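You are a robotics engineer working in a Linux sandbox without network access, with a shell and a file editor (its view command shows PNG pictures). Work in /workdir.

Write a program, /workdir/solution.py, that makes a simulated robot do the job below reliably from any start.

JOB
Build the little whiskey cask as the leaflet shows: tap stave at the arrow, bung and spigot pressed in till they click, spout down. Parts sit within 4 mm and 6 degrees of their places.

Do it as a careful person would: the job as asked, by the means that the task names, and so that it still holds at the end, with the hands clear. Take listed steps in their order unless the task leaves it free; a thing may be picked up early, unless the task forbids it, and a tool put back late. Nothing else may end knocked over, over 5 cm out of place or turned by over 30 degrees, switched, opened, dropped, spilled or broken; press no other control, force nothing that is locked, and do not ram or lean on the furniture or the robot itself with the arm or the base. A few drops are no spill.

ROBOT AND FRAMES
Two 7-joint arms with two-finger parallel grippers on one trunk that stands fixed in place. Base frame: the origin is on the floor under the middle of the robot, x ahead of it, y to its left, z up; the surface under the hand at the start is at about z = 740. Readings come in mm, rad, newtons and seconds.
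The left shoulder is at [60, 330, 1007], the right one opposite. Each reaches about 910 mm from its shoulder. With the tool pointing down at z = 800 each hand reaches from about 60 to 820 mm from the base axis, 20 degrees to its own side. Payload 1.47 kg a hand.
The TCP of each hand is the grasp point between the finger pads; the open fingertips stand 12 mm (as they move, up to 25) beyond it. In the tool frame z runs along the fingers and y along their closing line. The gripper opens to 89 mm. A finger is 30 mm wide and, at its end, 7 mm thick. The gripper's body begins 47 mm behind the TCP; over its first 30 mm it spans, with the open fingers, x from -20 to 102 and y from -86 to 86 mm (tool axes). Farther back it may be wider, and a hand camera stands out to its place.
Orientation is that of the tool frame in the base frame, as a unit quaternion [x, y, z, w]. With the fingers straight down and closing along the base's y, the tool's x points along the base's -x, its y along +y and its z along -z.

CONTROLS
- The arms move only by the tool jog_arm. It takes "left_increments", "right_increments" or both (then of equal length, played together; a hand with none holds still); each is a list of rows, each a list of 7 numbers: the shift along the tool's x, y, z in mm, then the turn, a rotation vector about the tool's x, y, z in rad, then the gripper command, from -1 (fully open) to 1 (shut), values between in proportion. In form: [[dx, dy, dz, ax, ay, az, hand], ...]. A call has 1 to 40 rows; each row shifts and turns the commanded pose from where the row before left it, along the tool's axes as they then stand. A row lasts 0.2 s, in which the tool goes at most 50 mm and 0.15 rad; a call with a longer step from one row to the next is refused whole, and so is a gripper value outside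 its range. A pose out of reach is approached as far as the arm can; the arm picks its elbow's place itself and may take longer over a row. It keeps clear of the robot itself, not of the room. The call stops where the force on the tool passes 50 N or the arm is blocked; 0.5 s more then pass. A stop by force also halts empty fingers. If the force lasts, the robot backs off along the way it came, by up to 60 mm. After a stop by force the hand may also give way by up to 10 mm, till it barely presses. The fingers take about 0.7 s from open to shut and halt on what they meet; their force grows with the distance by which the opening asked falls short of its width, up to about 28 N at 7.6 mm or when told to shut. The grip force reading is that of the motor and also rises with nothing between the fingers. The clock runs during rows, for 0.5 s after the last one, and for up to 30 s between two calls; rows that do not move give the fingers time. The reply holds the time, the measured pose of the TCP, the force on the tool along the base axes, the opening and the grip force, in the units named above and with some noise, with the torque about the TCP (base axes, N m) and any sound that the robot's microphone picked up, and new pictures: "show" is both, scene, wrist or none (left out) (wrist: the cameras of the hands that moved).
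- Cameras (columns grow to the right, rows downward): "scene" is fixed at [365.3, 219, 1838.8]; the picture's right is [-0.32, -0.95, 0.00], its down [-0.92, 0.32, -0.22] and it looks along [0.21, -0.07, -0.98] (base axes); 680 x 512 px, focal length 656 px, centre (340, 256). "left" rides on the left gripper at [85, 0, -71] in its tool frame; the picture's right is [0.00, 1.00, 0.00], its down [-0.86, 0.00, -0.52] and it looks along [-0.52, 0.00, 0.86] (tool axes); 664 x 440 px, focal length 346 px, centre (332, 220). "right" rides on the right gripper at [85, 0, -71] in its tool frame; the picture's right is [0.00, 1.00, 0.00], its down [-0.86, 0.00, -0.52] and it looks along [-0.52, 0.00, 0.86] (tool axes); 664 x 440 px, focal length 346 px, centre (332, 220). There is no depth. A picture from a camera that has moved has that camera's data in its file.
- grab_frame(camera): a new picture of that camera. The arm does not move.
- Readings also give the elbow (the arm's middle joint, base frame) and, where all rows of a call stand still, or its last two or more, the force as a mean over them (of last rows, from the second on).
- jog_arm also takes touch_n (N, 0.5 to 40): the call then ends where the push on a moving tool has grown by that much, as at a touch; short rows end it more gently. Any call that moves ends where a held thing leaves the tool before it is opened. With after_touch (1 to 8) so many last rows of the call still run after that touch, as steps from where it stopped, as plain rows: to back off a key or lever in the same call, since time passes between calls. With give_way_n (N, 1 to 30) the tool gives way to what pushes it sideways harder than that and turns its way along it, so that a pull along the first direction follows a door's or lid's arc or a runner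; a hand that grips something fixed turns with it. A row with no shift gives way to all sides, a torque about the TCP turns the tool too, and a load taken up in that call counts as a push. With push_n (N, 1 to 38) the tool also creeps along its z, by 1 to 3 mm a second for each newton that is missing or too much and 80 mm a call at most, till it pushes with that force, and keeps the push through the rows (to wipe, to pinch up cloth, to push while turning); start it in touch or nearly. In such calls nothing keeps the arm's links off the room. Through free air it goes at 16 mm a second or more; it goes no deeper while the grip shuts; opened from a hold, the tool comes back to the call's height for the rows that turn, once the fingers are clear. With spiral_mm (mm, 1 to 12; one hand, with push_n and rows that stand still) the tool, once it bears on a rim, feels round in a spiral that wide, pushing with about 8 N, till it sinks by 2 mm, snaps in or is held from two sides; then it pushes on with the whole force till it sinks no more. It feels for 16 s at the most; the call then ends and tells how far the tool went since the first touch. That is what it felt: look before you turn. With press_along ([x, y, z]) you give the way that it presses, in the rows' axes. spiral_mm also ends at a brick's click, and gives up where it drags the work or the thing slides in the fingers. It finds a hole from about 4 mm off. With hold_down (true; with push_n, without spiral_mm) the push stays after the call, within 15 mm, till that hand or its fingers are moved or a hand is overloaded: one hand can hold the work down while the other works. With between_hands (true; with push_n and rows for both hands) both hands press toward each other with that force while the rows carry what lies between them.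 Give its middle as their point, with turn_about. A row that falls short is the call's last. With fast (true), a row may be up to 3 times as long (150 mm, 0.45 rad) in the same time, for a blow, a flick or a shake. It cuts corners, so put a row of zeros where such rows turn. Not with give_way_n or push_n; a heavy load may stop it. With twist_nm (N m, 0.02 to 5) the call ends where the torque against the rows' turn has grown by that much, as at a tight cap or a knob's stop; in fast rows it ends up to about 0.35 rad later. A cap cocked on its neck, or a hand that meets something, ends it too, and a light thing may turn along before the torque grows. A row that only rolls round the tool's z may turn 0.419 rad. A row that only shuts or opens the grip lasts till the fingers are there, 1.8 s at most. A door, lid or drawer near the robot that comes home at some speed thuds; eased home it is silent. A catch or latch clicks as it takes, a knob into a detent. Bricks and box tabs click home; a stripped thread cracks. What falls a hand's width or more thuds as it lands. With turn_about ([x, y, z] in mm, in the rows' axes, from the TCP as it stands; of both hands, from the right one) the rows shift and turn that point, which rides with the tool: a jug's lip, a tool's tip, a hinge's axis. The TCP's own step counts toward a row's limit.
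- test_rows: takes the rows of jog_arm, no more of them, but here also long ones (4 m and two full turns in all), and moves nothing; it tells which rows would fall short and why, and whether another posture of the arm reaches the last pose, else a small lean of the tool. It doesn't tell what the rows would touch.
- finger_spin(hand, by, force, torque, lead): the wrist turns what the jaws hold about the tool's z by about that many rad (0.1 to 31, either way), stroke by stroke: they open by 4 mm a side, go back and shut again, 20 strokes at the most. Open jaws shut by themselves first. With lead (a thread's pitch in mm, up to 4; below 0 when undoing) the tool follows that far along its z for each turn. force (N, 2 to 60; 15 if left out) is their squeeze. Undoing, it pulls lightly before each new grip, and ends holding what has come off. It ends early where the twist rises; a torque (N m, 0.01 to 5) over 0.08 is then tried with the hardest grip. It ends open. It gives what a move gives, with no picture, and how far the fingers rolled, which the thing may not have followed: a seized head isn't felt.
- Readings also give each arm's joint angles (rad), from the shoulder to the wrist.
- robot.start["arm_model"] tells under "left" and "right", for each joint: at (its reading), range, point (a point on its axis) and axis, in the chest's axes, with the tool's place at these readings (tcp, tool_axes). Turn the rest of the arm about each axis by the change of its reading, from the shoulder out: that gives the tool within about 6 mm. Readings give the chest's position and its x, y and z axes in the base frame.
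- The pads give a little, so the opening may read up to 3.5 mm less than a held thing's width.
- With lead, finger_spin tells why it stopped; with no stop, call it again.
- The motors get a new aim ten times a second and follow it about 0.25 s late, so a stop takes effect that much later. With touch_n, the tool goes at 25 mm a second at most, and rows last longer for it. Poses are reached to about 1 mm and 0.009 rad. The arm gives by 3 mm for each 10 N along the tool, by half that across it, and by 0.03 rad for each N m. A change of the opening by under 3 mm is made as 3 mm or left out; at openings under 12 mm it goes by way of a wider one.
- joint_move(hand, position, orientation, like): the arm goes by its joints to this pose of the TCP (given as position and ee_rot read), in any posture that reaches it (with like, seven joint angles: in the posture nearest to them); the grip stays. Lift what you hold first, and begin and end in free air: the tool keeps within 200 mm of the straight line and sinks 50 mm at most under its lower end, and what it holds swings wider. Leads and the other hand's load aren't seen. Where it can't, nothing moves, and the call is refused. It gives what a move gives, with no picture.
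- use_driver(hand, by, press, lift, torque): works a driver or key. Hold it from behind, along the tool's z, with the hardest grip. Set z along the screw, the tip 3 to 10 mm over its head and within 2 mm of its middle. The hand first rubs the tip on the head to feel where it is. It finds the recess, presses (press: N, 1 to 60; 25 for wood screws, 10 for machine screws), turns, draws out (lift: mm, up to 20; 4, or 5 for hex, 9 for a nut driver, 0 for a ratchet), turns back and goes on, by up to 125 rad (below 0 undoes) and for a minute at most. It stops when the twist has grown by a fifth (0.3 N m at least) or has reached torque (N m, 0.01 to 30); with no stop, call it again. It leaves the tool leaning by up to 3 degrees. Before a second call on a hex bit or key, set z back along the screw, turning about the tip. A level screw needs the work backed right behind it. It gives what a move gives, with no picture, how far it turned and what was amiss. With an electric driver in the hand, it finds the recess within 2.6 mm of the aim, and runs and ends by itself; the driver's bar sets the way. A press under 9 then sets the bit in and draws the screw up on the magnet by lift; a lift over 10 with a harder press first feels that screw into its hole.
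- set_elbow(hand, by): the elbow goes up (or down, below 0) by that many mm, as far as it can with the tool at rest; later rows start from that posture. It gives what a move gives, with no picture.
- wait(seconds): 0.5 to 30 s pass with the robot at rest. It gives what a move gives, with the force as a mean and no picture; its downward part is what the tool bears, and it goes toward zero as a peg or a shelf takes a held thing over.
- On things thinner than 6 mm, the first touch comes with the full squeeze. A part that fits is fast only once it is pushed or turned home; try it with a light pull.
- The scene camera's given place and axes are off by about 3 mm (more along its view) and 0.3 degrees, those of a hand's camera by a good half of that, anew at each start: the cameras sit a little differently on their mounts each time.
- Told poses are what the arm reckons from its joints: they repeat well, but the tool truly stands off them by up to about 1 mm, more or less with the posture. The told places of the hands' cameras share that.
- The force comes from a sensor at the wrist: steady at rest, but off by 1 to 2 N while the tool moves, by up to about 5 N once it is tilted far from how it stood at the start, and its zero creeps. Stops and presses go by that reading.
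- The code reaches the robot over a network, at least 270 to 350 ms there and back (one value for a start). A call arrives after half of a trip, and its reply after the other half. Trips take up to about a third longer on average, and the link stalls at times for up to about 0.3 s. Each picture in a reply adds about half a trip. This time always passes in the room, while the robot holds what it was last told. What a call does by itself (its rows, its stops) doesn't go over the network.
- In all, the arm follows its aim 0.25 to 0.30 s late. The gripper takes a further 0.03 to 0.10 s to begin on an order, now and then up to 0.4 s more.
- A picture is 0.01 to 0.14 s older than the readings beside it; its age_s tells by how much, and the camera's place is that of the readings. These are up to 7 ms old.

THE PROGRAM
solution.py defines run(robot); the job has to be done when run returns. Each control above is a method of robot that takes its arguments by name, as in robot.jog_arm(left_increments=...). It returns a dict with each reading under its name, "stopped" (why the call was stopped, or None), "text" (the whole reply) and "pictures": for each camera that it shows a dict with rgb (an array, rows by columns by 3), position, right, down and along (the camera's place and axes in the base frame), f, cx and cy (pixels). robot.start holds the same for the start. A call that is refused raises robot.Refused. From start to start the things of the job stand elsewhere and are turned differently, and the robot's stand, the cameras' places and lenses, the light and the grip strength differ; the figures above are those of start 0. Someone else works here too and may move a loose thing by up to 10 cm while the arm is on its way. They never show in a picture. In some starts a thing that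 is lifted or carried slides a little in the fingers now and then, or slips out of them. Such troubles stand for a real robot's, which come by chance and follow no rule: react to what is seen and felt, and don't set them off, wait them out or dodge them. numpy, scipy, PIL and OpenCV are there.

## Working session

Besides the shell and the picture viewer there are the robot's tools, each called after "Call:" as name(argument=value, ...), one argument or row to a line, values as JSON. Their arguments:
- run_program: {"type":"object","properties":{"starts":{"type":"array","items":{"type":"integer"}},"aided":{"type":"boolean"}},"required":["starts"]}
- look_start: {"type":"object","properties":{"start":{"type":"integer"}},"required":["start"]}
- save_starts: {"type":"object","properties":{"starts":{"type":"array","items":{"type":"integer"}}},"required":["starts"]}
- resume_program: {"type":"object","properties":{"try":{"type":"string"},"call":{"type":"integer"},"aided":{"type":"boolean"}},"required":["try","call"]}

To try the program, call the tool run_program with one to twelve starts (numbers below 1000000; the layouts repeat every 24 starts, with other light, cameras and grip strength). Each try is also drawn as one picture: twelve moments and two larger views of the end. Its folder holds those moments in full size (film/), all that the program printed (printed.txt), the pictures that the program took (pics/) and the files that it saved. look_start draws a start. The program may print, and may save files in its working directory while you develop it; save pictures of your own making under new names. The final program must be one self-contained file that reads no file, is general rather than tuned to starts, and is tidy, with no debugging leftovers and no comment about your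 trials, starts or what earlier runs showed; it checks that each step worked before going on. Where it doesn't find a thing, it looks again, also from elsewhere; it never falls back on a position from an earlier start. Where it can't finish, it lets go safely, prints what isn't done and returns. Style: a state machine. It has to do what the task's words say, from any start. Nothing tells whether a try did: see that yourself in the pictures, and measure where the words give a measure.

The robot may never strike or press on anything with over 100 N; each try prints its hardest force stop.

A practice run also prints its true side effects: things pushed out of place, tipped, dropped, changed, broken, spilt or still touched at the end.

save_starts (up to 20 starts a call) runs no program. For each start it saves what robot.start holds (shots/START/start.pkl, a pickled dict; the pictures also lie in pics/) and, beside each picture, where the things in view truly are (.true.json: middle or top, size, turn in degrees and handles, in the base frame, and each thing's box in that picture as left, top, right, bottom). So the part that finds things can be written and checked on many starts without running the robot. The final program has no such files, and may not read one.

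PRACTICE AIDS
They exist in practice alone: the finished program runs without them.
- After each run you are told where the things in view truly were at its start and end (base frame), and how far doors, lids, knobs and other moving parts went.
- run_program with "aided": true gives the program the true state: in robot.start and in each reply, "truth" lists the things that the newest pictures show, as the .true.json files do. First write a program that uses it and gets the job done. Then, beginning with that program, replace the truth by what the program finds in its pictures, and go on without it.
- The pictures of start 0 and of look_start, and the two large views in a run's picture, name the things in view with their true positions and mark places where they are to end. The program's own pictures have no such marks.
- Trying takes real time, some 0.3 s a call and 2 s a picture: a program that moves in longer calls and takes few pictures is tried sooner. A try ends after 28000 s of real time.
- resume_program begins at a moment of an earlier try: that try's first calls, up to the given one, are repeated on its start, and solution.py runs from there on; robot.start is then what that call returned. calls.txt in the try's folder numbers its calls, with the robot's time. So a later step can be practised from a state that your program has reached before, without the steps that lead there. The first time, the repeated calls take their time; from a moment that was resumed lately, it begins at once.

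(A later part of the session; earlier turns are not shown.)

Call:
run_program(
  starts=[363,364,368,369,372,374,376,377,378,383],
  aided=true,
)

```text
start 363: the program ran to its end; ended at 1564 s after 845 calls; force stops 0; side effects: none; picture: runs/024_start363/film.png
truly, at the start (base frame, mm): cask stand middle [611.0, 64.0, 761.0], turned -90.0 degrees; tap stave middle [566.0, 357.0, 808.0], turned -90.0 degrees; oak stave middle [568.0, 285.0, 808.0], turned -90.0 degrees; oak stave middle [376.0, 179.0, 748.0], turned -1.0 degrees; oak stave middle [623.0, 440.0, 748.0], turned 122.0 degrees; oak stave middle [786.0, 401.0, 750.0], turned 84.0 degrees; oak stave middle [631.0, 152.0, 773.0], turned 14.0 degrees; oak stave middle [823.0, 342.0, 802.0], turned 28.0 degrees; oak stave middle [767.0, 320.0, 750.0], turned -3.0 degrees; iron hoop middle [554.0, -119.0, 746.0], turned -88.0 degrees; copper hoop middle [740.0, -100.0, 746.0], turned -90.0 degrees; brass hoop middle [482.0, -282.0, 746.0], turned -54.0 degrees; cask head middle [739.0, -251.0, 754.0], turned 116.0 degrees; bung middle [768.0, -3.0, 752.0], turned -54.0 degrees; brass spigot middle [766.0, 113.0, 773.0], turned -102.0 degrees; finial middle [570.0, -405.0, 759.0], turned -90.0 degrees
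truly, at the end (base frame, mm): cask stand middle [611.0, 64.0, 761.0], turned -90.0 degrees; tap stave middle [571.0, 66.0, 826.0], turned -91.0 degrees; oak stave middle [622.0, 13.0, 826.0], turned 0.0 degrees; oak stave middle [662.0, 99.0, 826.0], turned 134.0 degrees; oak stave middle [675.0, 62.0, 826.0], turned 89.0 degrees; oak stave middle [626.0, 115.0, 826.0], turned 179.0 degrees; oak stave middle [586.0, 30.0, 826.0], turned -45.0 degrees; oak stave middle [659.0, 27.0, 826.0], turned 44.0 degrees; oak stave middle [771.0, 314.0, 748.0], turned -3.0 degrees; iron hoop middle [554.0, -119.0, 746.0], turned -88.0 degrees; copper hoop middle [740.0, -100.0, 746.0], turned -90.0 degrees; brass hoop middle [482.0, -282.0, 746.0], turned -54.0 degrees; cask head middle [739.0, -251.0, 754.0], turned 116.0 degrees; bung middle [768.0, -3.0, 752.0], turned -54.0 degrees; brass spigot middle [766.0, 113.0, 773.0], turned -102.0 degrees; finial middle [570.0, -405.0, 759.0], turned -90.0 degrees
take: the oak stave isn't between the fingers as it should be
take: the oak stave isn't between the fingers as it should be
take: the oak stave isn't between the fingers as it should be
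take: the oak stave slipped out of the left hand
choose: no oak stave can be taken
choose: no oak stave can be taken
choose: no oak stave can be taken
choose: no oak stave can be taken
choose: no oak stave can be taken
choose: no oak stave can be taken
choose: no oak stave can be taken
choose: no oak stave can be taken
choose: no oak stave can be taken
choose: no oak stave can be taken
choose: no oak stave can be taken
choose: no oak stave can be taken
Not done: oak stave, iron hoop, copper hoop, brass hoop, head, bung, spigot
END done built 7 calls 844

start 364: the program ran to its end; ended at 1717 s after 945 calls; force stops 0; side effects: none; picture: runs/024_start364/film.png
truly, at the start (base frame, mm): cask stand middle [587.0, 58.0, 761.0], turned -94.0 degrees; tap stave middle [423.0, 366.0, 808.0], turned -70.0 degrees; oak stave middle [400.0, 262.0, 749.0], turned -174.0 degrees; oak stave middle [404.0, 188.0, 755.0], turned 105.0 degrees; oak stave middle [510.0, 515.0, 748.0], turned -165.0 degrees; oak stave middle [493.0, 309.0, 754.0], turned -162.0 degrees; oak stave middle [615.0, 251.0, 754.0], turned 1.0 degrees; oak stave middle [566.0, 526.0, 748.0], turned 13.0 degrees; oak stave middle [780.0, 243.0, 802.0], turned 63.0 degrees; iron hoop middle [573.0, -130.0, 746.0], turned 1.0 degrees; copper hoop middle [729.0, -110.0, 746.0], turned -81.0 degrees; brass hoop middle [399.0, -237.0, 746.0], turned -123.0 degrees; cask head middle [694.0, -270.0, 754.0], turned -9.0 degrees; bung middle [705.0, 27.0, 752.0], turned 179.0 degrees; brass spigot middle [754.0, 144.0, 773.0], turned -79.0 degrees; stave holder middle [526.0, 327.0, 750.0], turned -70.0 degrees
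truly, at the end (base frame, mm): cask stand middle [588.0, 59.0, 761.0], turned -94.0 degrees; tap stave middle [547.0, 62.0, 826.0], turned -94.0 degrees; oak stave middle [604.0, 109.0, 826.0], turned 176.0 degrees; oak stave middle [566.0, 96.0, 826.0], turned -139.0 degrees; oak stave middle [639.0, 92.0, 826.0], turned 131.0 degrees; oak stave middle [562.0, 23.0, 826.0], turned -48.0 degrees; iron hoop middle [601.0, 58.0, 840.0], turned 34.0 degrees; copper hoop middle [600.0, 57.0, 860.0], turned -101.0 degrees; brass hoop middle [600.0, 57.0, 881.0], turned -79.0 degrees; cask head middle [599.0, 56.0, 896.0], turned -41.0 degrees; bung middle [599.0, 56.0, 910.0], turned 86.0 degrees; brass spigot middle [532.0, 63.0, 806.0], turned -94.0 degrees; finial middle [570.0, -405.0, 759.0], turned -90.0 degrees; finial middle [570.0, -475.0, 759.0], turned -90.0 degrees; stave holder middle [526.0, 327.0, 750.0], turned -70.0 degrees; spreader disc middle [570.0, -545.0, 753.0], turned -90.0 degrees
choose: no tap stave can be taken
take: the bung isn't between the fingers as it should be
take: the bung slipped out of the left hand
The cask is built.
END done built 14 calls 945

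start 368: the program ran to its end; ended at 1539 s after 899 calls; force stops 0; side effects: none; picture: runs/024_start368/film.png
truly, at the start (base frame, mm): cask stand middle [602.0, 12.0, 761.0], turned -95.0 degrees; tap stave middle [566.0, 307.0, 808.0], turned -90.0 degrees; oak stave middle [432.0, 144.0, 748.0], turned -14.0 degrees; oak stave middle [509.0, -16.0, 759.0], turned -125.0 degrees; oak stave middle [625.0, 307.0, 808.0], turned 46.0 degrees; oak stave middle [648.0, 235.0, 808.0], turned -90.0 degrees; oak stave middle [744.0, 159.0, 754.0], turned -71.0 degrees; oak stave middle [693.0, 362.0, 750.0], turned 3.0 degrees; oak stave middle [834.0, 248.0, 748.0], turned 71.0 degrees; iron hoop middle [555.0, -162.0, 746.0], turned -104.0 degrees; copper hoop middle [740.0, -150.0, 746.0], turned -90.0 degrees; brass hoop middle [565.0, -327.0, 746.0], turned -117.0 degrees; cask head middle [761.0, -303.0, 754.0], turned -35.0 degrees; bung middle [752.0, -33.0, 752.0], turned 22.0 degrees; brass spigot middle [761.0, 77.0, 773.0], turned -92.0 degrees; finial middle [570.0, -455.0, 759.0], turned -90.0 degrees
truly, at the end (base frame, mm): cask stand middle [602.0, 12.0, 761.0], turned -95.0 degrees; tap stave middle [562.0, 15.0, 826.0], turned -95.0 degrees; oak stave middle [655.0, 44.0, 826.0], turned 130.0 degrees; oak stave middle [576.0, -23.0, 826.0], turned -50.0 degrees; oak stave middle [621.0, 62.0, 826.0], turned 175.0 degrees; oak stave middle [582.0, 50.0, 826.0], turned -140.0 degrees; iron hoop middle [615.0, 10.0, 840.0], turned -168.0 degrees; copper hoop middle [615.0, 10.0, 860.0], turned -116.0 degrees; brass hoop middle [615.0, 10.0, 881.0], turned -57.0 degrees; cask head middle [614.0, 9.0, 896.0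], turned -72.0 degrees; bung middle [614.0, 9.0, 910.0], turned -138.0 degrees; brass spigot middle [546.0, 16.0, 806.0], turned -95.0 degrees; finial middle [570.0, -455.0, 759.0], turned -90.0 degrees; finial middle [570.0, -525.0, 759.0], turned -90.0 degrees; spreader disc middle [570.0, -595.0, 753.0], turned -90.0 degrees; sealing ring middle [645.0, -455.0, 752.0], turned -90.0 degrees
take: the tap stave slipped out of the left hand
choose: no oak stave can be taken
The cask is built.
END done built 14 calls 898

start 369: the program ran to its end; ended at 1574 s after 905 calls; force stops 0; side effects: none; picture: runs/024_start369/film.png
truly, at the start (base frame, mm): cask stand middle [560.0, 58.0, 761.0], turned -98.0 degrees; tap stave middle [566.0, 357.0, 808.0], turned -90.0 degrees; oak stave middle [370.0, 273.0, 748.0], turned 38.0 degrees; oak stave middle [545.0, 251.0, 762.0], turned 98.0 degrees; oak stave middle [623.0, 461.0, 748.0], turned 23.0 degrees; oak stave middle [648.0, 285.0, 808.0], turned -90.0 degrees; oak stave middle [618.0, 232.0, 808.0], turned 18.0 degrees; oak stave middle [844.0, 440.0, 748.0], turned -103.0 degrees; oak stave middle [761.0, 302.0, 761.0], turned 95.0 degrees; iron hoop middle [522.0, -104.0, 746.0], turned -89.0 degrees; copper hoop middle [731.0, -74.0, 746.0], turned -95.0 degrees; brass hoop middle [538.0, -262.0, 746.0], turned -171.0 degrees; cask head middle [830.0, -235.0, 754.0], turned -80.0 degrees; bung middle [805.0, 38.0, 752.0], turned -18.0 degrees; brass spigot middle [738.0, 111.0, 773.0], turned -95.0 degrees; stave holder middle [650.0, 285.0, 750.0], turned -90.0 degrees
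truly, at the end (base frame, mm): cask stand middle [560.0, 58.0, 761.0], turned -98.0 degrees; tap stave middle [520.0, 62.0, 826.0], turned -97.0 degrees; oak stave middle [603.0, 13.0, 826.0], turned 35.0 degrees; oak stave middle [616.0, 84.0, 826.0], turned 123.0 degrees; oak stave middle [624.0, 46.0, 826.0], turned 79.0 degrees; oak stave middle [531.0, 24.0, 826.0], turned -53.0 degrees; oak stave middle [565.0, 4.0, 826.0], turned -9.0 degrees; oak stave middle [582.0, 107.0, 826.0], turned 170.0 degrees; oak stave middle [420.0, 261.0, 802.0], turned 180.0 degrees; iron hoop middle [522.0, -104.0, 746.0], turned -89.0 degrees; copper hoop middle [731.0, -74.0, 746.0], turned -95.0 degrees; brass hoop middle [538.0, -262.0, 746.0], turned -171.0 degrees; cask head middle [830.0, -235.0, 754.0], turned -80.0 degrees; bung middle [805.0, 38.0, 752.0], turned -18.0 degrees; brass spigot middle [738.0, 111.0, 773.0], turned -95.0 degrees; finial middle [570.0, -405.0, 759.0], turned -90.0 degrees
approach: the oak stave isn't where it was
set_stave: the oak stave isn't in its place
set_stave: the stave met something on its way down
set_stave: the stave met something on its way down
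set_stave: the stave met something on its way down
set_stave: the stave met something on its way down
set_stave: the stave met something on its way down
choose: no oak stave can be taken
set_stave: the stave met something on its way down
choose: no oak stave can be taken
set_stave: the stave met something on its way down
set_stave: the stave met something on its way down
set_stave: the stave met something on its way down
Not done: oak stave, oak stave, iron hoop, copper hoop, brass hoop, head, bung, spigot
END done built 6 calls 905

start 372: the program ran to its end; ended at 2045 s after 1148 calls; force stops 0; side effects: none; picture: runs/024_start372/film.png
truly, at the start (base frame, mm): cask stand middle [593.0, 60.0, 761.0], turned -90.0 degrees; tap stave middle [566.0, 357.0, 808.0], turned -90.0 degrees; oak stave middle [429.0, 243.0, 748.0], turned -158.0 degrees; oak stave middle [531.0, 171.0, 749.0], turned 58.0 degrees; oak stave middle [497.0, 413.0, 748.0], turned 90.0 degrees; oak stave middle [615.0, 304.0, 754.0], turned -178.0 degrees; oak stave middle [648.0, 213.0, 808.0], turned -90.0 degrees; oak stave middle [693.0, 292.0, 754.0], turned -4.0 degrees; oak stave middle [738.0, 174.0, 753.0], turned -6.0 degrees; iron hoop middle [405.0, 4.0, 746.0], turned -23.0 degrees; copper hoop middle [697.0, -91.0, 746.0], turned -90.0 degrees; brass hoop middle [608.0, -286.0, 746.0], turned 91.0 degrees; cask head middle [781.0, -271.0, 754.0], turned -118.0 degrees; bung middle [740.0, -17.0, 757.0], turned 148.0 degrees; brass spigot middle [759.0, 69.0, 773.0], turned -78.0 degrees; finial middle [570.0, -405.0, 759.0], turned -90.0 degrees
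truly, at the end (base frame, mm): cask stand middle [593.0, 60.0, 761.0], turned -90.0 degrees; tap stave middle [552.0, 60.0, 826.0], turned -90.0 degrees; oak stave middle [605.0, 9.0, 826.0], turned 0.0 degrees; oak stave middle [570.0, 98.0, 826.0], turned -135.0 degrees; oak stave middle [569.0, 23.0, 826.0], turned -45.0 degrees; oak stave middle [642.0, 96.0, 826.0], turned 134.0 degrees; oak stave middle [606.0, 112.0, 826.0], turned 179.0 degrees; iron hoop middle [604.0, 60.0, 840.0], turned -6.0 degrees; copper hoop middle [604.0, 60.0, 860.0], turned -144.0 degrees; brass hoop middle [605.0, 60.0, 881.0], turned 159.0 degrees; cask head middle [604.0, 59.0, 896.0], turned -161.0 degrees; bung middle [604.0, 59.0, 910.0], turned -152.0 degrees; brass spigot middle [537.0, 61.0, 806.0], turned -90.0 degrees; finial middle [570.0, -405.0, 759.0], turned -90.0 degrees; finial middle [570.0, -475.0, 759.0], turned -90.0 degrees; spreader disc middle [570.0, -545.0, 753.0], turned -90.0 degrees
set_stave: the oak stave doesn't go in
take: the oak stave isn't between the fingers as it should be
set_down: the oak stave slipped out of the left hand
take: the oak stave slipped out of the left hand
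take: the oak stave slipped out of the left hand
choose: no oak stave can be taken
set_hoop: the iron hoop slipped out of the right hand
The cask is built.
END done built 14 calls 1144

start 374: the program ran to its end; ended at 1683 s after 978 calls; force stops 0; side effects: none; picture: runs/024_start374/film.png
truly, at the start (base frame, mm): cask stand middle [604.0, 67.0, 761.0], turned -102.0 degrees; tap stave middle [566.0, 357.0, 808.0], turned -90.0 degrees; oak stave middle [446.0, 375.0, 748.0], turned -168.0 degrees; oak stave middle [382.0, 216.0, 748.0], turned 94.0 degrees; oak stave middle [611.0, 441.0, 748.0], turned -164.0 degrees; oak stave middle [648.0, 285.0, 808.0], turned -90.0 degrees; oak stave middle [671.0, 220.0, 769.0], turned -67.0 degrees; oak stave middle [795.0, 396.0, 748.0], turned 15.0 degrees; oak stave middle [691.0, 328.0, 754.0], turned 179.0 degrees; iron hoop middle [558.0, -126.0, 746.0], turned -89.0 degrees; copper hoop middle [718.0, -118.0, 746.0], turned -86.0 degrees; brass hoop middle [468.0, -270.0, 746.0], turned 80.0 degrees; cask head middle [845.0, -287.0, 754.0], turned 149.0 degrees; bung middle [808.0, 63.0, 751.0], turned 16.0 degrees; brass spigot middle [752.0, 118.0, 773.0], turned -88.0 degrees; stave holder middle [650.0, 285.0, 750.0], turned -90.0 degrees
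truly, at the end (base frame, mm): cask stand middle [604.0, 67.0, 761.0], turned -102.0 degrees; tap stave middle [564.0, 76.0, 826.0], turned -102.0 degrees; oak stave middle [605.0, 13.0, 826.0], turned -13.0 degrees; oak stave middle [660.0, 91.0, 826.0], turned 122.0 degrees; oak stave middle [572.0, 36.0, 826.0], turned -57.0 degrees; oak stave middle [629.0, 114.0, 826.0], turned 166.0 degrees; oak stave middle [590.0, 109.0, 826.0], turned -149.0 degrees; iron hoop middle [616.0, 64.0, 840.0], turned -40.0 degrees; copper hoop middle [616.0, 64.0, 860.0], turned -124.0 degrees; brass hoop middle [616.0, 64.0, 881.0], turned 127.0 degrees; cask head middle [616.0, 64.0, 896.0], turned 146.0 degrees; bung middle [616.0, 64.0, 910.0], turned -16.0 degrees; brass spigot middle [549.0, 80.0, 806.0], turned -102.0 degrees; finial middle [570.0, -405.0, 759.0], turned -90.0 degrees; finial middle [570.0, -475.0, 759.0], turned -90.0 degrees; spreader disc middle [570.0, -545.0, 753.0], turned -90.0 degrees
set_stave: the oak stave isn't in its place
take: the oak stave slipped out of the left hand
The cask is built.
END done built 14 calls 975

start 376: the program ran to its end; ended at 1618 s after 973 calls; force stops 0; side effects: none; picture: runs/024_start376/film.png
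truly, at the start (base frame, mm): cask stand middle [555.0, 66.0, 761.0], turned -93.0 degrees; tap stave middle [566.0, 357.0, 808.0], turned -90.0 degrees; oak stave middle [568.0, 285.0, 808.0], turned -90.0 degrees; oak stave middle [653.0, 133.0, 755.0], turned 29.0 degrees; oak stave middle [597.0, 480.0, 748.0], turned -116.0 degrees; oak stave middle [682.0, 310.0, 767.0], turned 93.0 degrees; oak stave middle [665.0, 268.0, 772.0], turned -148.0 degrees; oak stave middle [756.0, 407.0, 749.0], turned 27.0 degrees; oak stave middle [840.0, 318.0, 748.0], turned -48.0 degrees; iron hoop middle [453.0, -144.0, 746.0], turned -169.0 degrees; copper hoop middle [718.0, -94.0, 746.0], turned -84.0 degrees; brass hoop middle [602.0, -297.0, 746.0], turned -3.0 degrees; cask head middle [752.0, -230.0, 754.0], turned 179.0 degrees; bung middle [736.0, 22.0, 762.0], turned -114.0 degrees; brass spigot middle [758.0, 70.0, 773.0], turned -114.0 degrees; finial middle [570.0, -405.0, 759.0], turned -90.0 degrees
truly, at the end (base frame, mm): cask stand middle [555.0, 66.0, 761.0], turned -93.0 degrees; tap stave middle [515.0, 69.0, 827.0], turned -93.0 degrees; oak stave middle [530.0, 31.0, 826.0], turned -48.0 degrees; oak stave middle [607.0, 100.0, 826.0], turned 132.0 degrees; oak stave middle [572.0, 118.0, 826.0], turned 176.0 degrees; oak stave middle [535.0, 106.0, 826.0], turned -139.0 degrees; iron hoop middle [567.0, 66.0, 841.0], turned -156.0 degrees; copper hoop middle [567.0, 66.0, 860.0], turned -142.0 degrees; brass hoop middle [568.0, 66.0, 881.0], turned 22.0 degrees; cask head middle [567.0, 65.0, 896.0], turned 135.0 degrees; bung middle [567.0, 65.0, 910.0], turned -180.0 degrees; brass spigot middle [500.0, 70.0, 807.0], turned -93.0 degrees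; finial middle [570.0, -405.0, 759.0], turned -90.0 degrees; finial middle [570.0, -475.0, 759.0], turned -90.0 degrees; spreader disc middle [570.0, -545.0, 753.0], turned -90.0 degrees; plain pillar middle [645.0, -545.0, 798.0], turned -90.0 degrees
take: the oak stave slipped out of the left hand
take: the oak stave isn't between the fingers as it should be
take: the fingers met something on the way to the oak stave
take: the fingers met something on the way to the oak stave
The cask is built.
END done built 14 calls 972

start 377: the program ran to its end; ended at 1478 s after 864 calls; force stops 0; side effects: none; picture: runs/024_start377/film.png
truly, at the start (base frame, mm): cask stand middle [613.0, 52.0, 761.0], turned -87.0 degrees; tap stave middle [566.0, 357.0, 808.0], turned -90.0 degrees; oak stave middle [614.0, 301.0, 754.0], turned -4.0 degrees; oak stave middle [497.0, 252.0, 748.0], turned 170.0 degrees; oak stave middle [629.0, 508.0, 748.0], turned -23.0 degrees; oak stave middle [699.0, 235.0, 754.0], turned -167.0 degrees; oak stave middle [648.0, 213.0, 808.0], turned -90.0 degrees; oak stave middle [728.0, 357.0, 808.0], turned -90.0 degrees; oak stave middle [779.0, 353.0, 748.0], turned -17.0 degrees; iron hoop middle [569.0, -114.0, 746.0], turned -85.0 degrees; copper hoop middle [734.0, -112.0, 746.0], turned -90.0 degrees; brass hoop middle [606.0, -257.0, 746.0], turned -93.0 degrees; cask head middle [763.0, -285.0, 754.0], turned 50.0 degrees; bung middle [747.0, -12.0, 752.0], turned 38.0 degrees; brass spigot middle [763.0, 104.0, 773.0], turned -104.0 degrees; finial middle [570.0, -405.0, 759.0], turned -90.0 degrees
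truly, at the end (base frame, mm): cask stand middle [613.0, 52.0, 761.0], turned -87.0 degrees; tap stave middle [572.0, 51.0, 826.0], turned -87.0 degrees; oak stave middle [587.0, 87.0, 826.0], turned -132.0 degrees; oak stave middle [661.0, 91.0, 826.0], turned 137.0 degrees; oak stave middle [592.0, 14.0, 826.0], turned -42.0 degrees; oak stave middle [628.0, 1.0, 826.0], turned 3.0 degrees; oak stave middle [624.0, 104.0, 826.0], turned -178.0 degrees; iron hoop middle [625.0, 53.0, 840.0], turned -172.0 degrees; copper hoop middle [625.0, 53.0, 860.0], turned -118.0 degrees; brass hoop middle [625.0, 53.0, 881.0], turned 15.0 degrees; cask head middle [625.0, 54.0, 896.0], turned -14.0 degrees; bung middle [625.0, 54.0, 910.0], turned -130.0 degrees; brass spigot middle [557.0, 50.0, 806.0], turned -87.0 degrees; finial middle [570.0, -405.0, 759.0], turned -90.0 degrees; finial middle [570.0, -475.0, 759.0], turned -90.0 degrees; spreader disc middle [570.0, -545.0, 753.0], turned -90.0 degrees
take: the head slipped out of the right hand
set_head: the head isn't in its place
choose: no head can be taken
The cask is built.
END done built 14 calls 862

start 378: the program ran to its end; ended at 1310 s after 713 calls; force stops 0; side effects: none; picture: runs/024_start378/film.png
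truly, at the start (base frame, mm): cask stand middle [545.0, 122.0, 761.0], turned -99.0 degrees; tap stave middle [652.0, 424.0, 808.0], turned -89.0 degrees; oak stave middle [489.0, 368.0, 748.0], turned -59.0 degrees; oak stave middle [514.0, 284.0, 748.0], turned 25.0 degrees; oak stave middle [840.0, 531.0, 748.0], turned 155.0 degrees; oak stave middle [771.0, 352.0, 769.0], turned -97.0 degrees; oak stave middle [737.0, 282.0, 808.0], turned -89.0 degrees; oak stave middle [924.0, 451.0, 748.0], turned -97.0 degrees; oak stave middle [854.0, 431.0, 760.0], turned 154.0 degrees; iron hoop middle [649.0, -92.0, 746.0], turned -83.0 degrees; copper hoop middle [790.0, -50.0, 746.0], turned -90.0 degrees; brass hoop middle [463.0, -106.0, 746.0], turned -19.0 degrees; cask head middle [759.0, -254.0, 754.0], turned -179.0 degrees; bung middle [677.0, 115.0, 752.0], turned -117.0 degrees; brass spigot middle [757.0, 161.0, 773.0], turned -87.0 degrees
truly, at the end (base frame, mm): cask stand middle [545.0, 122.0, 761.0], turned -99.0 degrees; tap stave middle [505.0, 129.0, 826.0], turned -99.0 degrees; oak stave middle [588.0, 79.0, 826.0], turned 36.0 degrees; oak stave middle [548.0, 70.0, 826.0], turned -9.0 degrees; oak stave middle [600.0, 150.0, 826.0], turned 125.0 degrees; oak stave middle [608.0, 112.0, 826.0], turned 80.0 degrees; oak stave middle [515.0, 91.0, 826.0], turned -55.0 degrees; oak stave middle [926.0, 448.0, 748.0], turned -95.0 degrees; oak stave middle [857.0, 397.0, 750.0], turned 176.0 degrees; iron hoop middle [649.0, -92.0, 746.0], turned -83.0 degrees; copper hoop middle [790.0, -50.0, 746.0], turned -90.0 degrees; brass hoop middle [463.0, -106.0, 746.0], turned -19.0 degrees; cask head middle [759.0, -254.0, 754.0], turned -179.0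 degrees; bung middle [677.0, 115.0, 752.0], turned -117.0 degrees; brass spigot middle [757.0, 161.0, 773.0], turned -87.0 degrees; finial middle [620.0, -425.0, 759.0], turned -90.0 degrees
slide: the oak stave didn't slide as it should
choose: no oak stave can be taken
choose: no oak stave can be taken
choose: no oak stave can be taken
choose: no oak stave can be taken
choose: no oak stave can be taken
choose: no oak stave can be taken
choose: no oak stave can be taken
choose: no oak stave can be taken
choose: no oak stave can be taken
choose: no oak stave can be taken
choose: no oak stave can be taken
Not done: oak stave, oak stave, iron hoop, copper hoop, brass hoop, head, bung, spigot
END done built 6 calls 711

start 383: the program ran to its end; ended at 1379 s after 711 calls; force stops 0; side effects: none; picture: runs/024_start383/film.png
truly, at the start (base frame, mm): cask stand middle [574.0, 105.0, 761.0], turned 86.0 degrees; tap stave middle [566.0, 407.0, 808.0], turned -90.0 degrees; oak stave middle [473.0, 352.0, 802.0], turned 52.0 degrees; oak stave middle [525.0, 256.0, 748.0], turned -2.0 degrees; oak stave middle [679.0, 408.0, 767.0], turned 84.0 degrees; oak stave middle [648.0, 335.0, 808.0], turned -90.0 degrees; oak stave middle [648.0, 263.0, 808.0], turned -90.0 degrees; oak stave middle [769.0, 400.0, 750.0], turned 4.0 degrees; oak stave middle [808.0, 358.0, 753.0], turned 98.0 degrees; iron hoop middle [583.0, -69.0, 746.0], turned -82.0 degrees; copper hoop middle [740.0, -50.0, 746.0], turned -90.0 degrees; brass hoop middle [387.0, -135.0, 746.0], turned 163.0 degrees; cask head middle [771.0, -238.0, 754.0], turned 32.0 degrees; bung middle [716.0, 43.0, 752.0], turned 146.0 degrees; brass spigot middle [748.0, 180.0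, 773.0], turned -106.0 degrees; finial middle [570.0, -355.0, 759.0], turned -90.0 degrees
truly, at the end (base frame, mm): cask stand middle [574.0, 105.0, 761.0], turned 86.0 degrees; tap stave middle [614.0, 103.0, 826.0], turned 86.0 degrees; oak stave middle [600.0, 140.0, 826.0], turned 131.0 degrees; oak stave middle [521.0, 74.0, 826.0], turned -49.0 degrees; oak stave middle [510.0, 112.0, 826.0], turned -95.0 degrees; oak stave middle [528.0, 146.0, 826.0], turned -140.0 degrees; oak stave middle [565.0, 158.0, 826.0], turned 175.0 degrees; oak stave middle [768.0, 402.0, 750.0], turned 7.0 degrees; oak stave middle [827.0, 376.0, 751.0], turned 86.0 degrees; iron hoop middle [583.0, -69.0, 746.0], turned -82.0 degrees; copper hoop middle [740.0, -50.0, 746.0], turned -90.0 degrees; brass hoop middle [387.0, -135.0, 746.0], turned 163.0 degrees; cask head middle [771.0, -238.0, 754.0], turned 32.0 degrees; bung middle [716.0, 43.0, 752.0], turned 146.0 degrees; brass spigot middle [748.0, 180.0, 773.0], turned -106.0 degrees; finial middle [570.0, -425.0, 759.0], turned -90.0 degrees
set_stave: the oak stave isn't in its place
slide: the oak stave didn't slide as it should
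choose: no oak stave can be taken
choose: no oak stave can be taken
choose: no oak stave can be taken
choose: no oak stave can be taken
choose: no oak stave can be taken
choose: no oak stave can be taken
choose: no oak stave can be taken
choose: no oak stave can be taken
choose: no oak stave can be taken
choose: no oak stave can be taken
choose: no oak stave can be taken
choose: no oak stave can be taken
Not done: oak stave, oak stave, iron hoop, copper hoop, brass hoop, head, bung, spigot
END done built 6 calls 711
```

```bash
cd /workdir; for n in 363 369 378 383; do bash tmp/sm.sh 024_start$n | uniq | cut -c1-330 | awk '!/no oak stave can/ || c++<1' | head -30; done; cat tmp/why.py tmp/stk.py
```

```text
== 024_start363
41:L(631,153 t68 c4)~ 72:Ltap(566,358 c1) =>0 101:L(420,281 c1) =>1 137:L(568,286 c1) =>2 169:L(823,344 c3)~ 198:L(419,281 c2) =>3 228:L(623,441 t90 c5)~ 261:L(420,283 c2) =>4 294:L(786,402 t91 c12)~
  [300] take: the oak stave isn't between the fingers as it should be
 330:L(376,179 t89 c4)~ 362:L(420,282 c2) =>5 394:L(786,402 t90 c12)~
  [400] take: the oak stave isn't between the fingers as it should be
 434:L(786,403 t90 c12)~
  [440] take: the oak stave isn't between the fingers as it should be
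 472:L(786,404 t90 c12)~
  [480] take: the oak stave slipped out of the left hand
 510:L(784,401 t90 c10)~ 537:L(420,282 t89 c4)~ 564:L(420,281 c2) =>6
  [589] choose: no oak stave can be taken
  [844] Not done: oak stave, iron hoop, copper hoop, brass hoop, head, bung, spigot
  [844] END done built 7 real 1921
== 024_start369
42:Ltap(567,358 c1) =>0 76:L(649,286 c1) =>1 111:L(619,233 c1) =>2 149:L(371,275 t89 c4)~ 177:L(401,280 c1) =>3 210:L(624,462 t90 c4)~ 240:L(400,281 c1) =>4
  [271] approach: the oak stave isn't where it was
 299:L(547,253 t72 c4)~ 329:L(419,262 c1) =>5 366:L(845,441 t90 c4)~ 399:L(422,261 c1) =>6 BAD
  [427] set_stave: the oak stave isn't in its place
 456:L(763,304 t111 c8)~ 486:L(421,281 t89 c4)~ 514:L(420,281 c1)
  [531] set_stave: the stave met something on its way down
  [540] set_stave: the stave met something on its way down
 563:L(422,281 c1)
  [578] set_stave: the stave met something on its way down
 612:L(422,281 c1)
  [626] set_stave: the stave met something on its way down
 648:L(422,261 c1)
  [664] set_stave: the stave met something on its way down
  [694] choose: no oak stave can be taken
 721:L(422,260 c1)
  [736] set_stave: the stave met something on its way down
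  [766] missing ['oak stave'] strays 10942
 793:L(420,261 c1)
  [810] set_stave: the stave met something on its way down
 844:L(423,262 c1)
  [862] set_stave: the stave met something on its way down
 883:L(421,260 c1)
  [899] set_stave: the stave met something on its way down
  [905] Not done: oak stave, oak stave, iron hoop, copper hoop, brass hoop, head, bung, spigot
  [905] END done built 6 real 1916
== 024_start378
40:Ltap(651,423 c1) =>0 75:L(736,281 c1) =>1 110:L(513,283 t90 c5)~ 141:L(400,260 c1) =>2 179:L(488,367 t90 c4)~ 214:L(400,280 c1) =>3 246:L(770,351 t91 c8)~ 273:L(400,280 t90 c4)~ 302:L(399,280 c1) =>4 336:L(839,530 t90 c0)S 352:L(730,521 t90 c9)~ 384:L(399,279 t89 c4)~ 414:L(399,277 c1) =>5 446:L(853,430 t95 c2)S
  [457] slide: the oak stave didn't slide as it should
  [481] choose: no oak stave can be taken
  [711] Not done: oak stave, oak stave, iron hoop, copper hoop, brass hoop, head, bung, spigot
  [711] END done built 6 real 1609
== 024_start383
40:Ltap(565,408 c1) =>0 73:L(472,352 c1) =>1 BAD
  [100] set_stave: the oak stave isn't in its place
  [125] missing ['oak stave'] strays 11464
 130:L(647,264 c2)~ 158:L(647,336 c2)~ 186:L(524,257 t90 c7)~ 222:L(678,408 t94 c9)~ 254:L(458,502 t89 c5)~ 286:L(768,399 t98 c1)S
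  [298] slide: the oak stave didn't slide as it should
 326:L(400,280 c1) =>2 360:L(421,161 c1) =>3 392:L(499,261 c1) =>4 426:L(340,402 c1) =>5
  [456] choose: no oak stave can be taken
  [711] Not done: oak stave, oak stave, iron hoop, copper hoop, brass hoop, head, bung, spigot
  [711] END done built 6 real 1857
from dry import *
import collections
def why(j,arm,thing,extra=(),without=()):
    room=j.room(arm,[thing,*without],extra,alone=True);G=grasps_of(thing.kind);C=collections.Counter();best=[]
    for g in G:
        tool=thing.pose@g.pose
        if tool[2,2]>=-0.25: continue
        if arm.chain.slack(tool@pose(-3*Z))<=0: C['reach']+=1;continue
        if room.body(backed(tool,12),g.width+5,5)<=0: C['body']+=1;continue
        f=fitted_in(thing,g,room)
        if f is None: C['fit']+=1;continue
        if not with_moves(arm,thing,f,room): C['moves']+=1;continue
        C['ok']+=1;best.append(round(f.cost,1))
    return dict(C),sorted(best)[:4]
if __name__=='__main__':
  for lay in (5,10):
    j=make(lay);b=j.all_of('bung')[0];print(lay,b.middle,b.pose[:3,2],[(t.kind.name,t.middle.round()) for t in j.things if norm(t.middle-b.middle)<150])
    cask=[Thing(KINDS[STEPS[s]],j.place(s)) for s in range(12)]
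    for arm in(j.left,j.right):
        print(' ',arm.side,why(j,arm,b),'| cask',why(j,arm,b,cask),'| no spigot',why(j,arm,b,(),j.all_of('spigot')))
    print('hemmed',[t.kind.name for t in j.hemmed_in()])
from dry import *
def topview(things,c,half=170,sc=1.9,mark=()):
    n=int(2*half*sc);im=np.full((n,n,3),235,np.uint8)
    P=lambda p:np.stack([(c[1]+half-p[...,1])*sc,(c[0]+half-p[...,0])*sc],-1)
    Q=[]
    for t in things:
        col={'oak stave':(60,120,190),'tap stave':(40,180,230),'rack':(90,90,90),'stand':(130,110,100),'leaflet':(255,255,255),'bung':(40,40,160)}.get(t.kind.name,(120,160,120))
        for q in t.quads:
            nn=unit(np.cross(q[2]-q[0],q[3]-q[1]))
            if nn[2]>0: Q.append((q[:,2].mean() if t.kind.loose else q[:,2].min()-3,q,np.array(col)*(0.55+0.45*abs(nn@unit([.4,.3,.8])))))
    for z,q,col in sorted(Q,key=lambda a:a[0]): cv2.fillConvexPoly(im,np.round(P(q)*4).astype(np.int32),col.tolist(),cv2.LINE_AA,2)
    for y in(330,-330):cv2.circle(im,tuple(P(np.array([60,y*1.])).astype(int).tolist()),int(715*sc),(0,0,255),1)
    return im
if __name__=='__main__':
    ims=[]
    for lay,c in((1,(695,360)),(5,(779,73)),(10,(728,19))):
        T=[Thing(KINDS[n],t) for n,t in pickle.load(open('stuck%d.pkl'%lay,'rb'))]
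        ims.append(topview(T,c,150,1.6))
    cv2.imwrite('a.png',np.hstack(ims))
```

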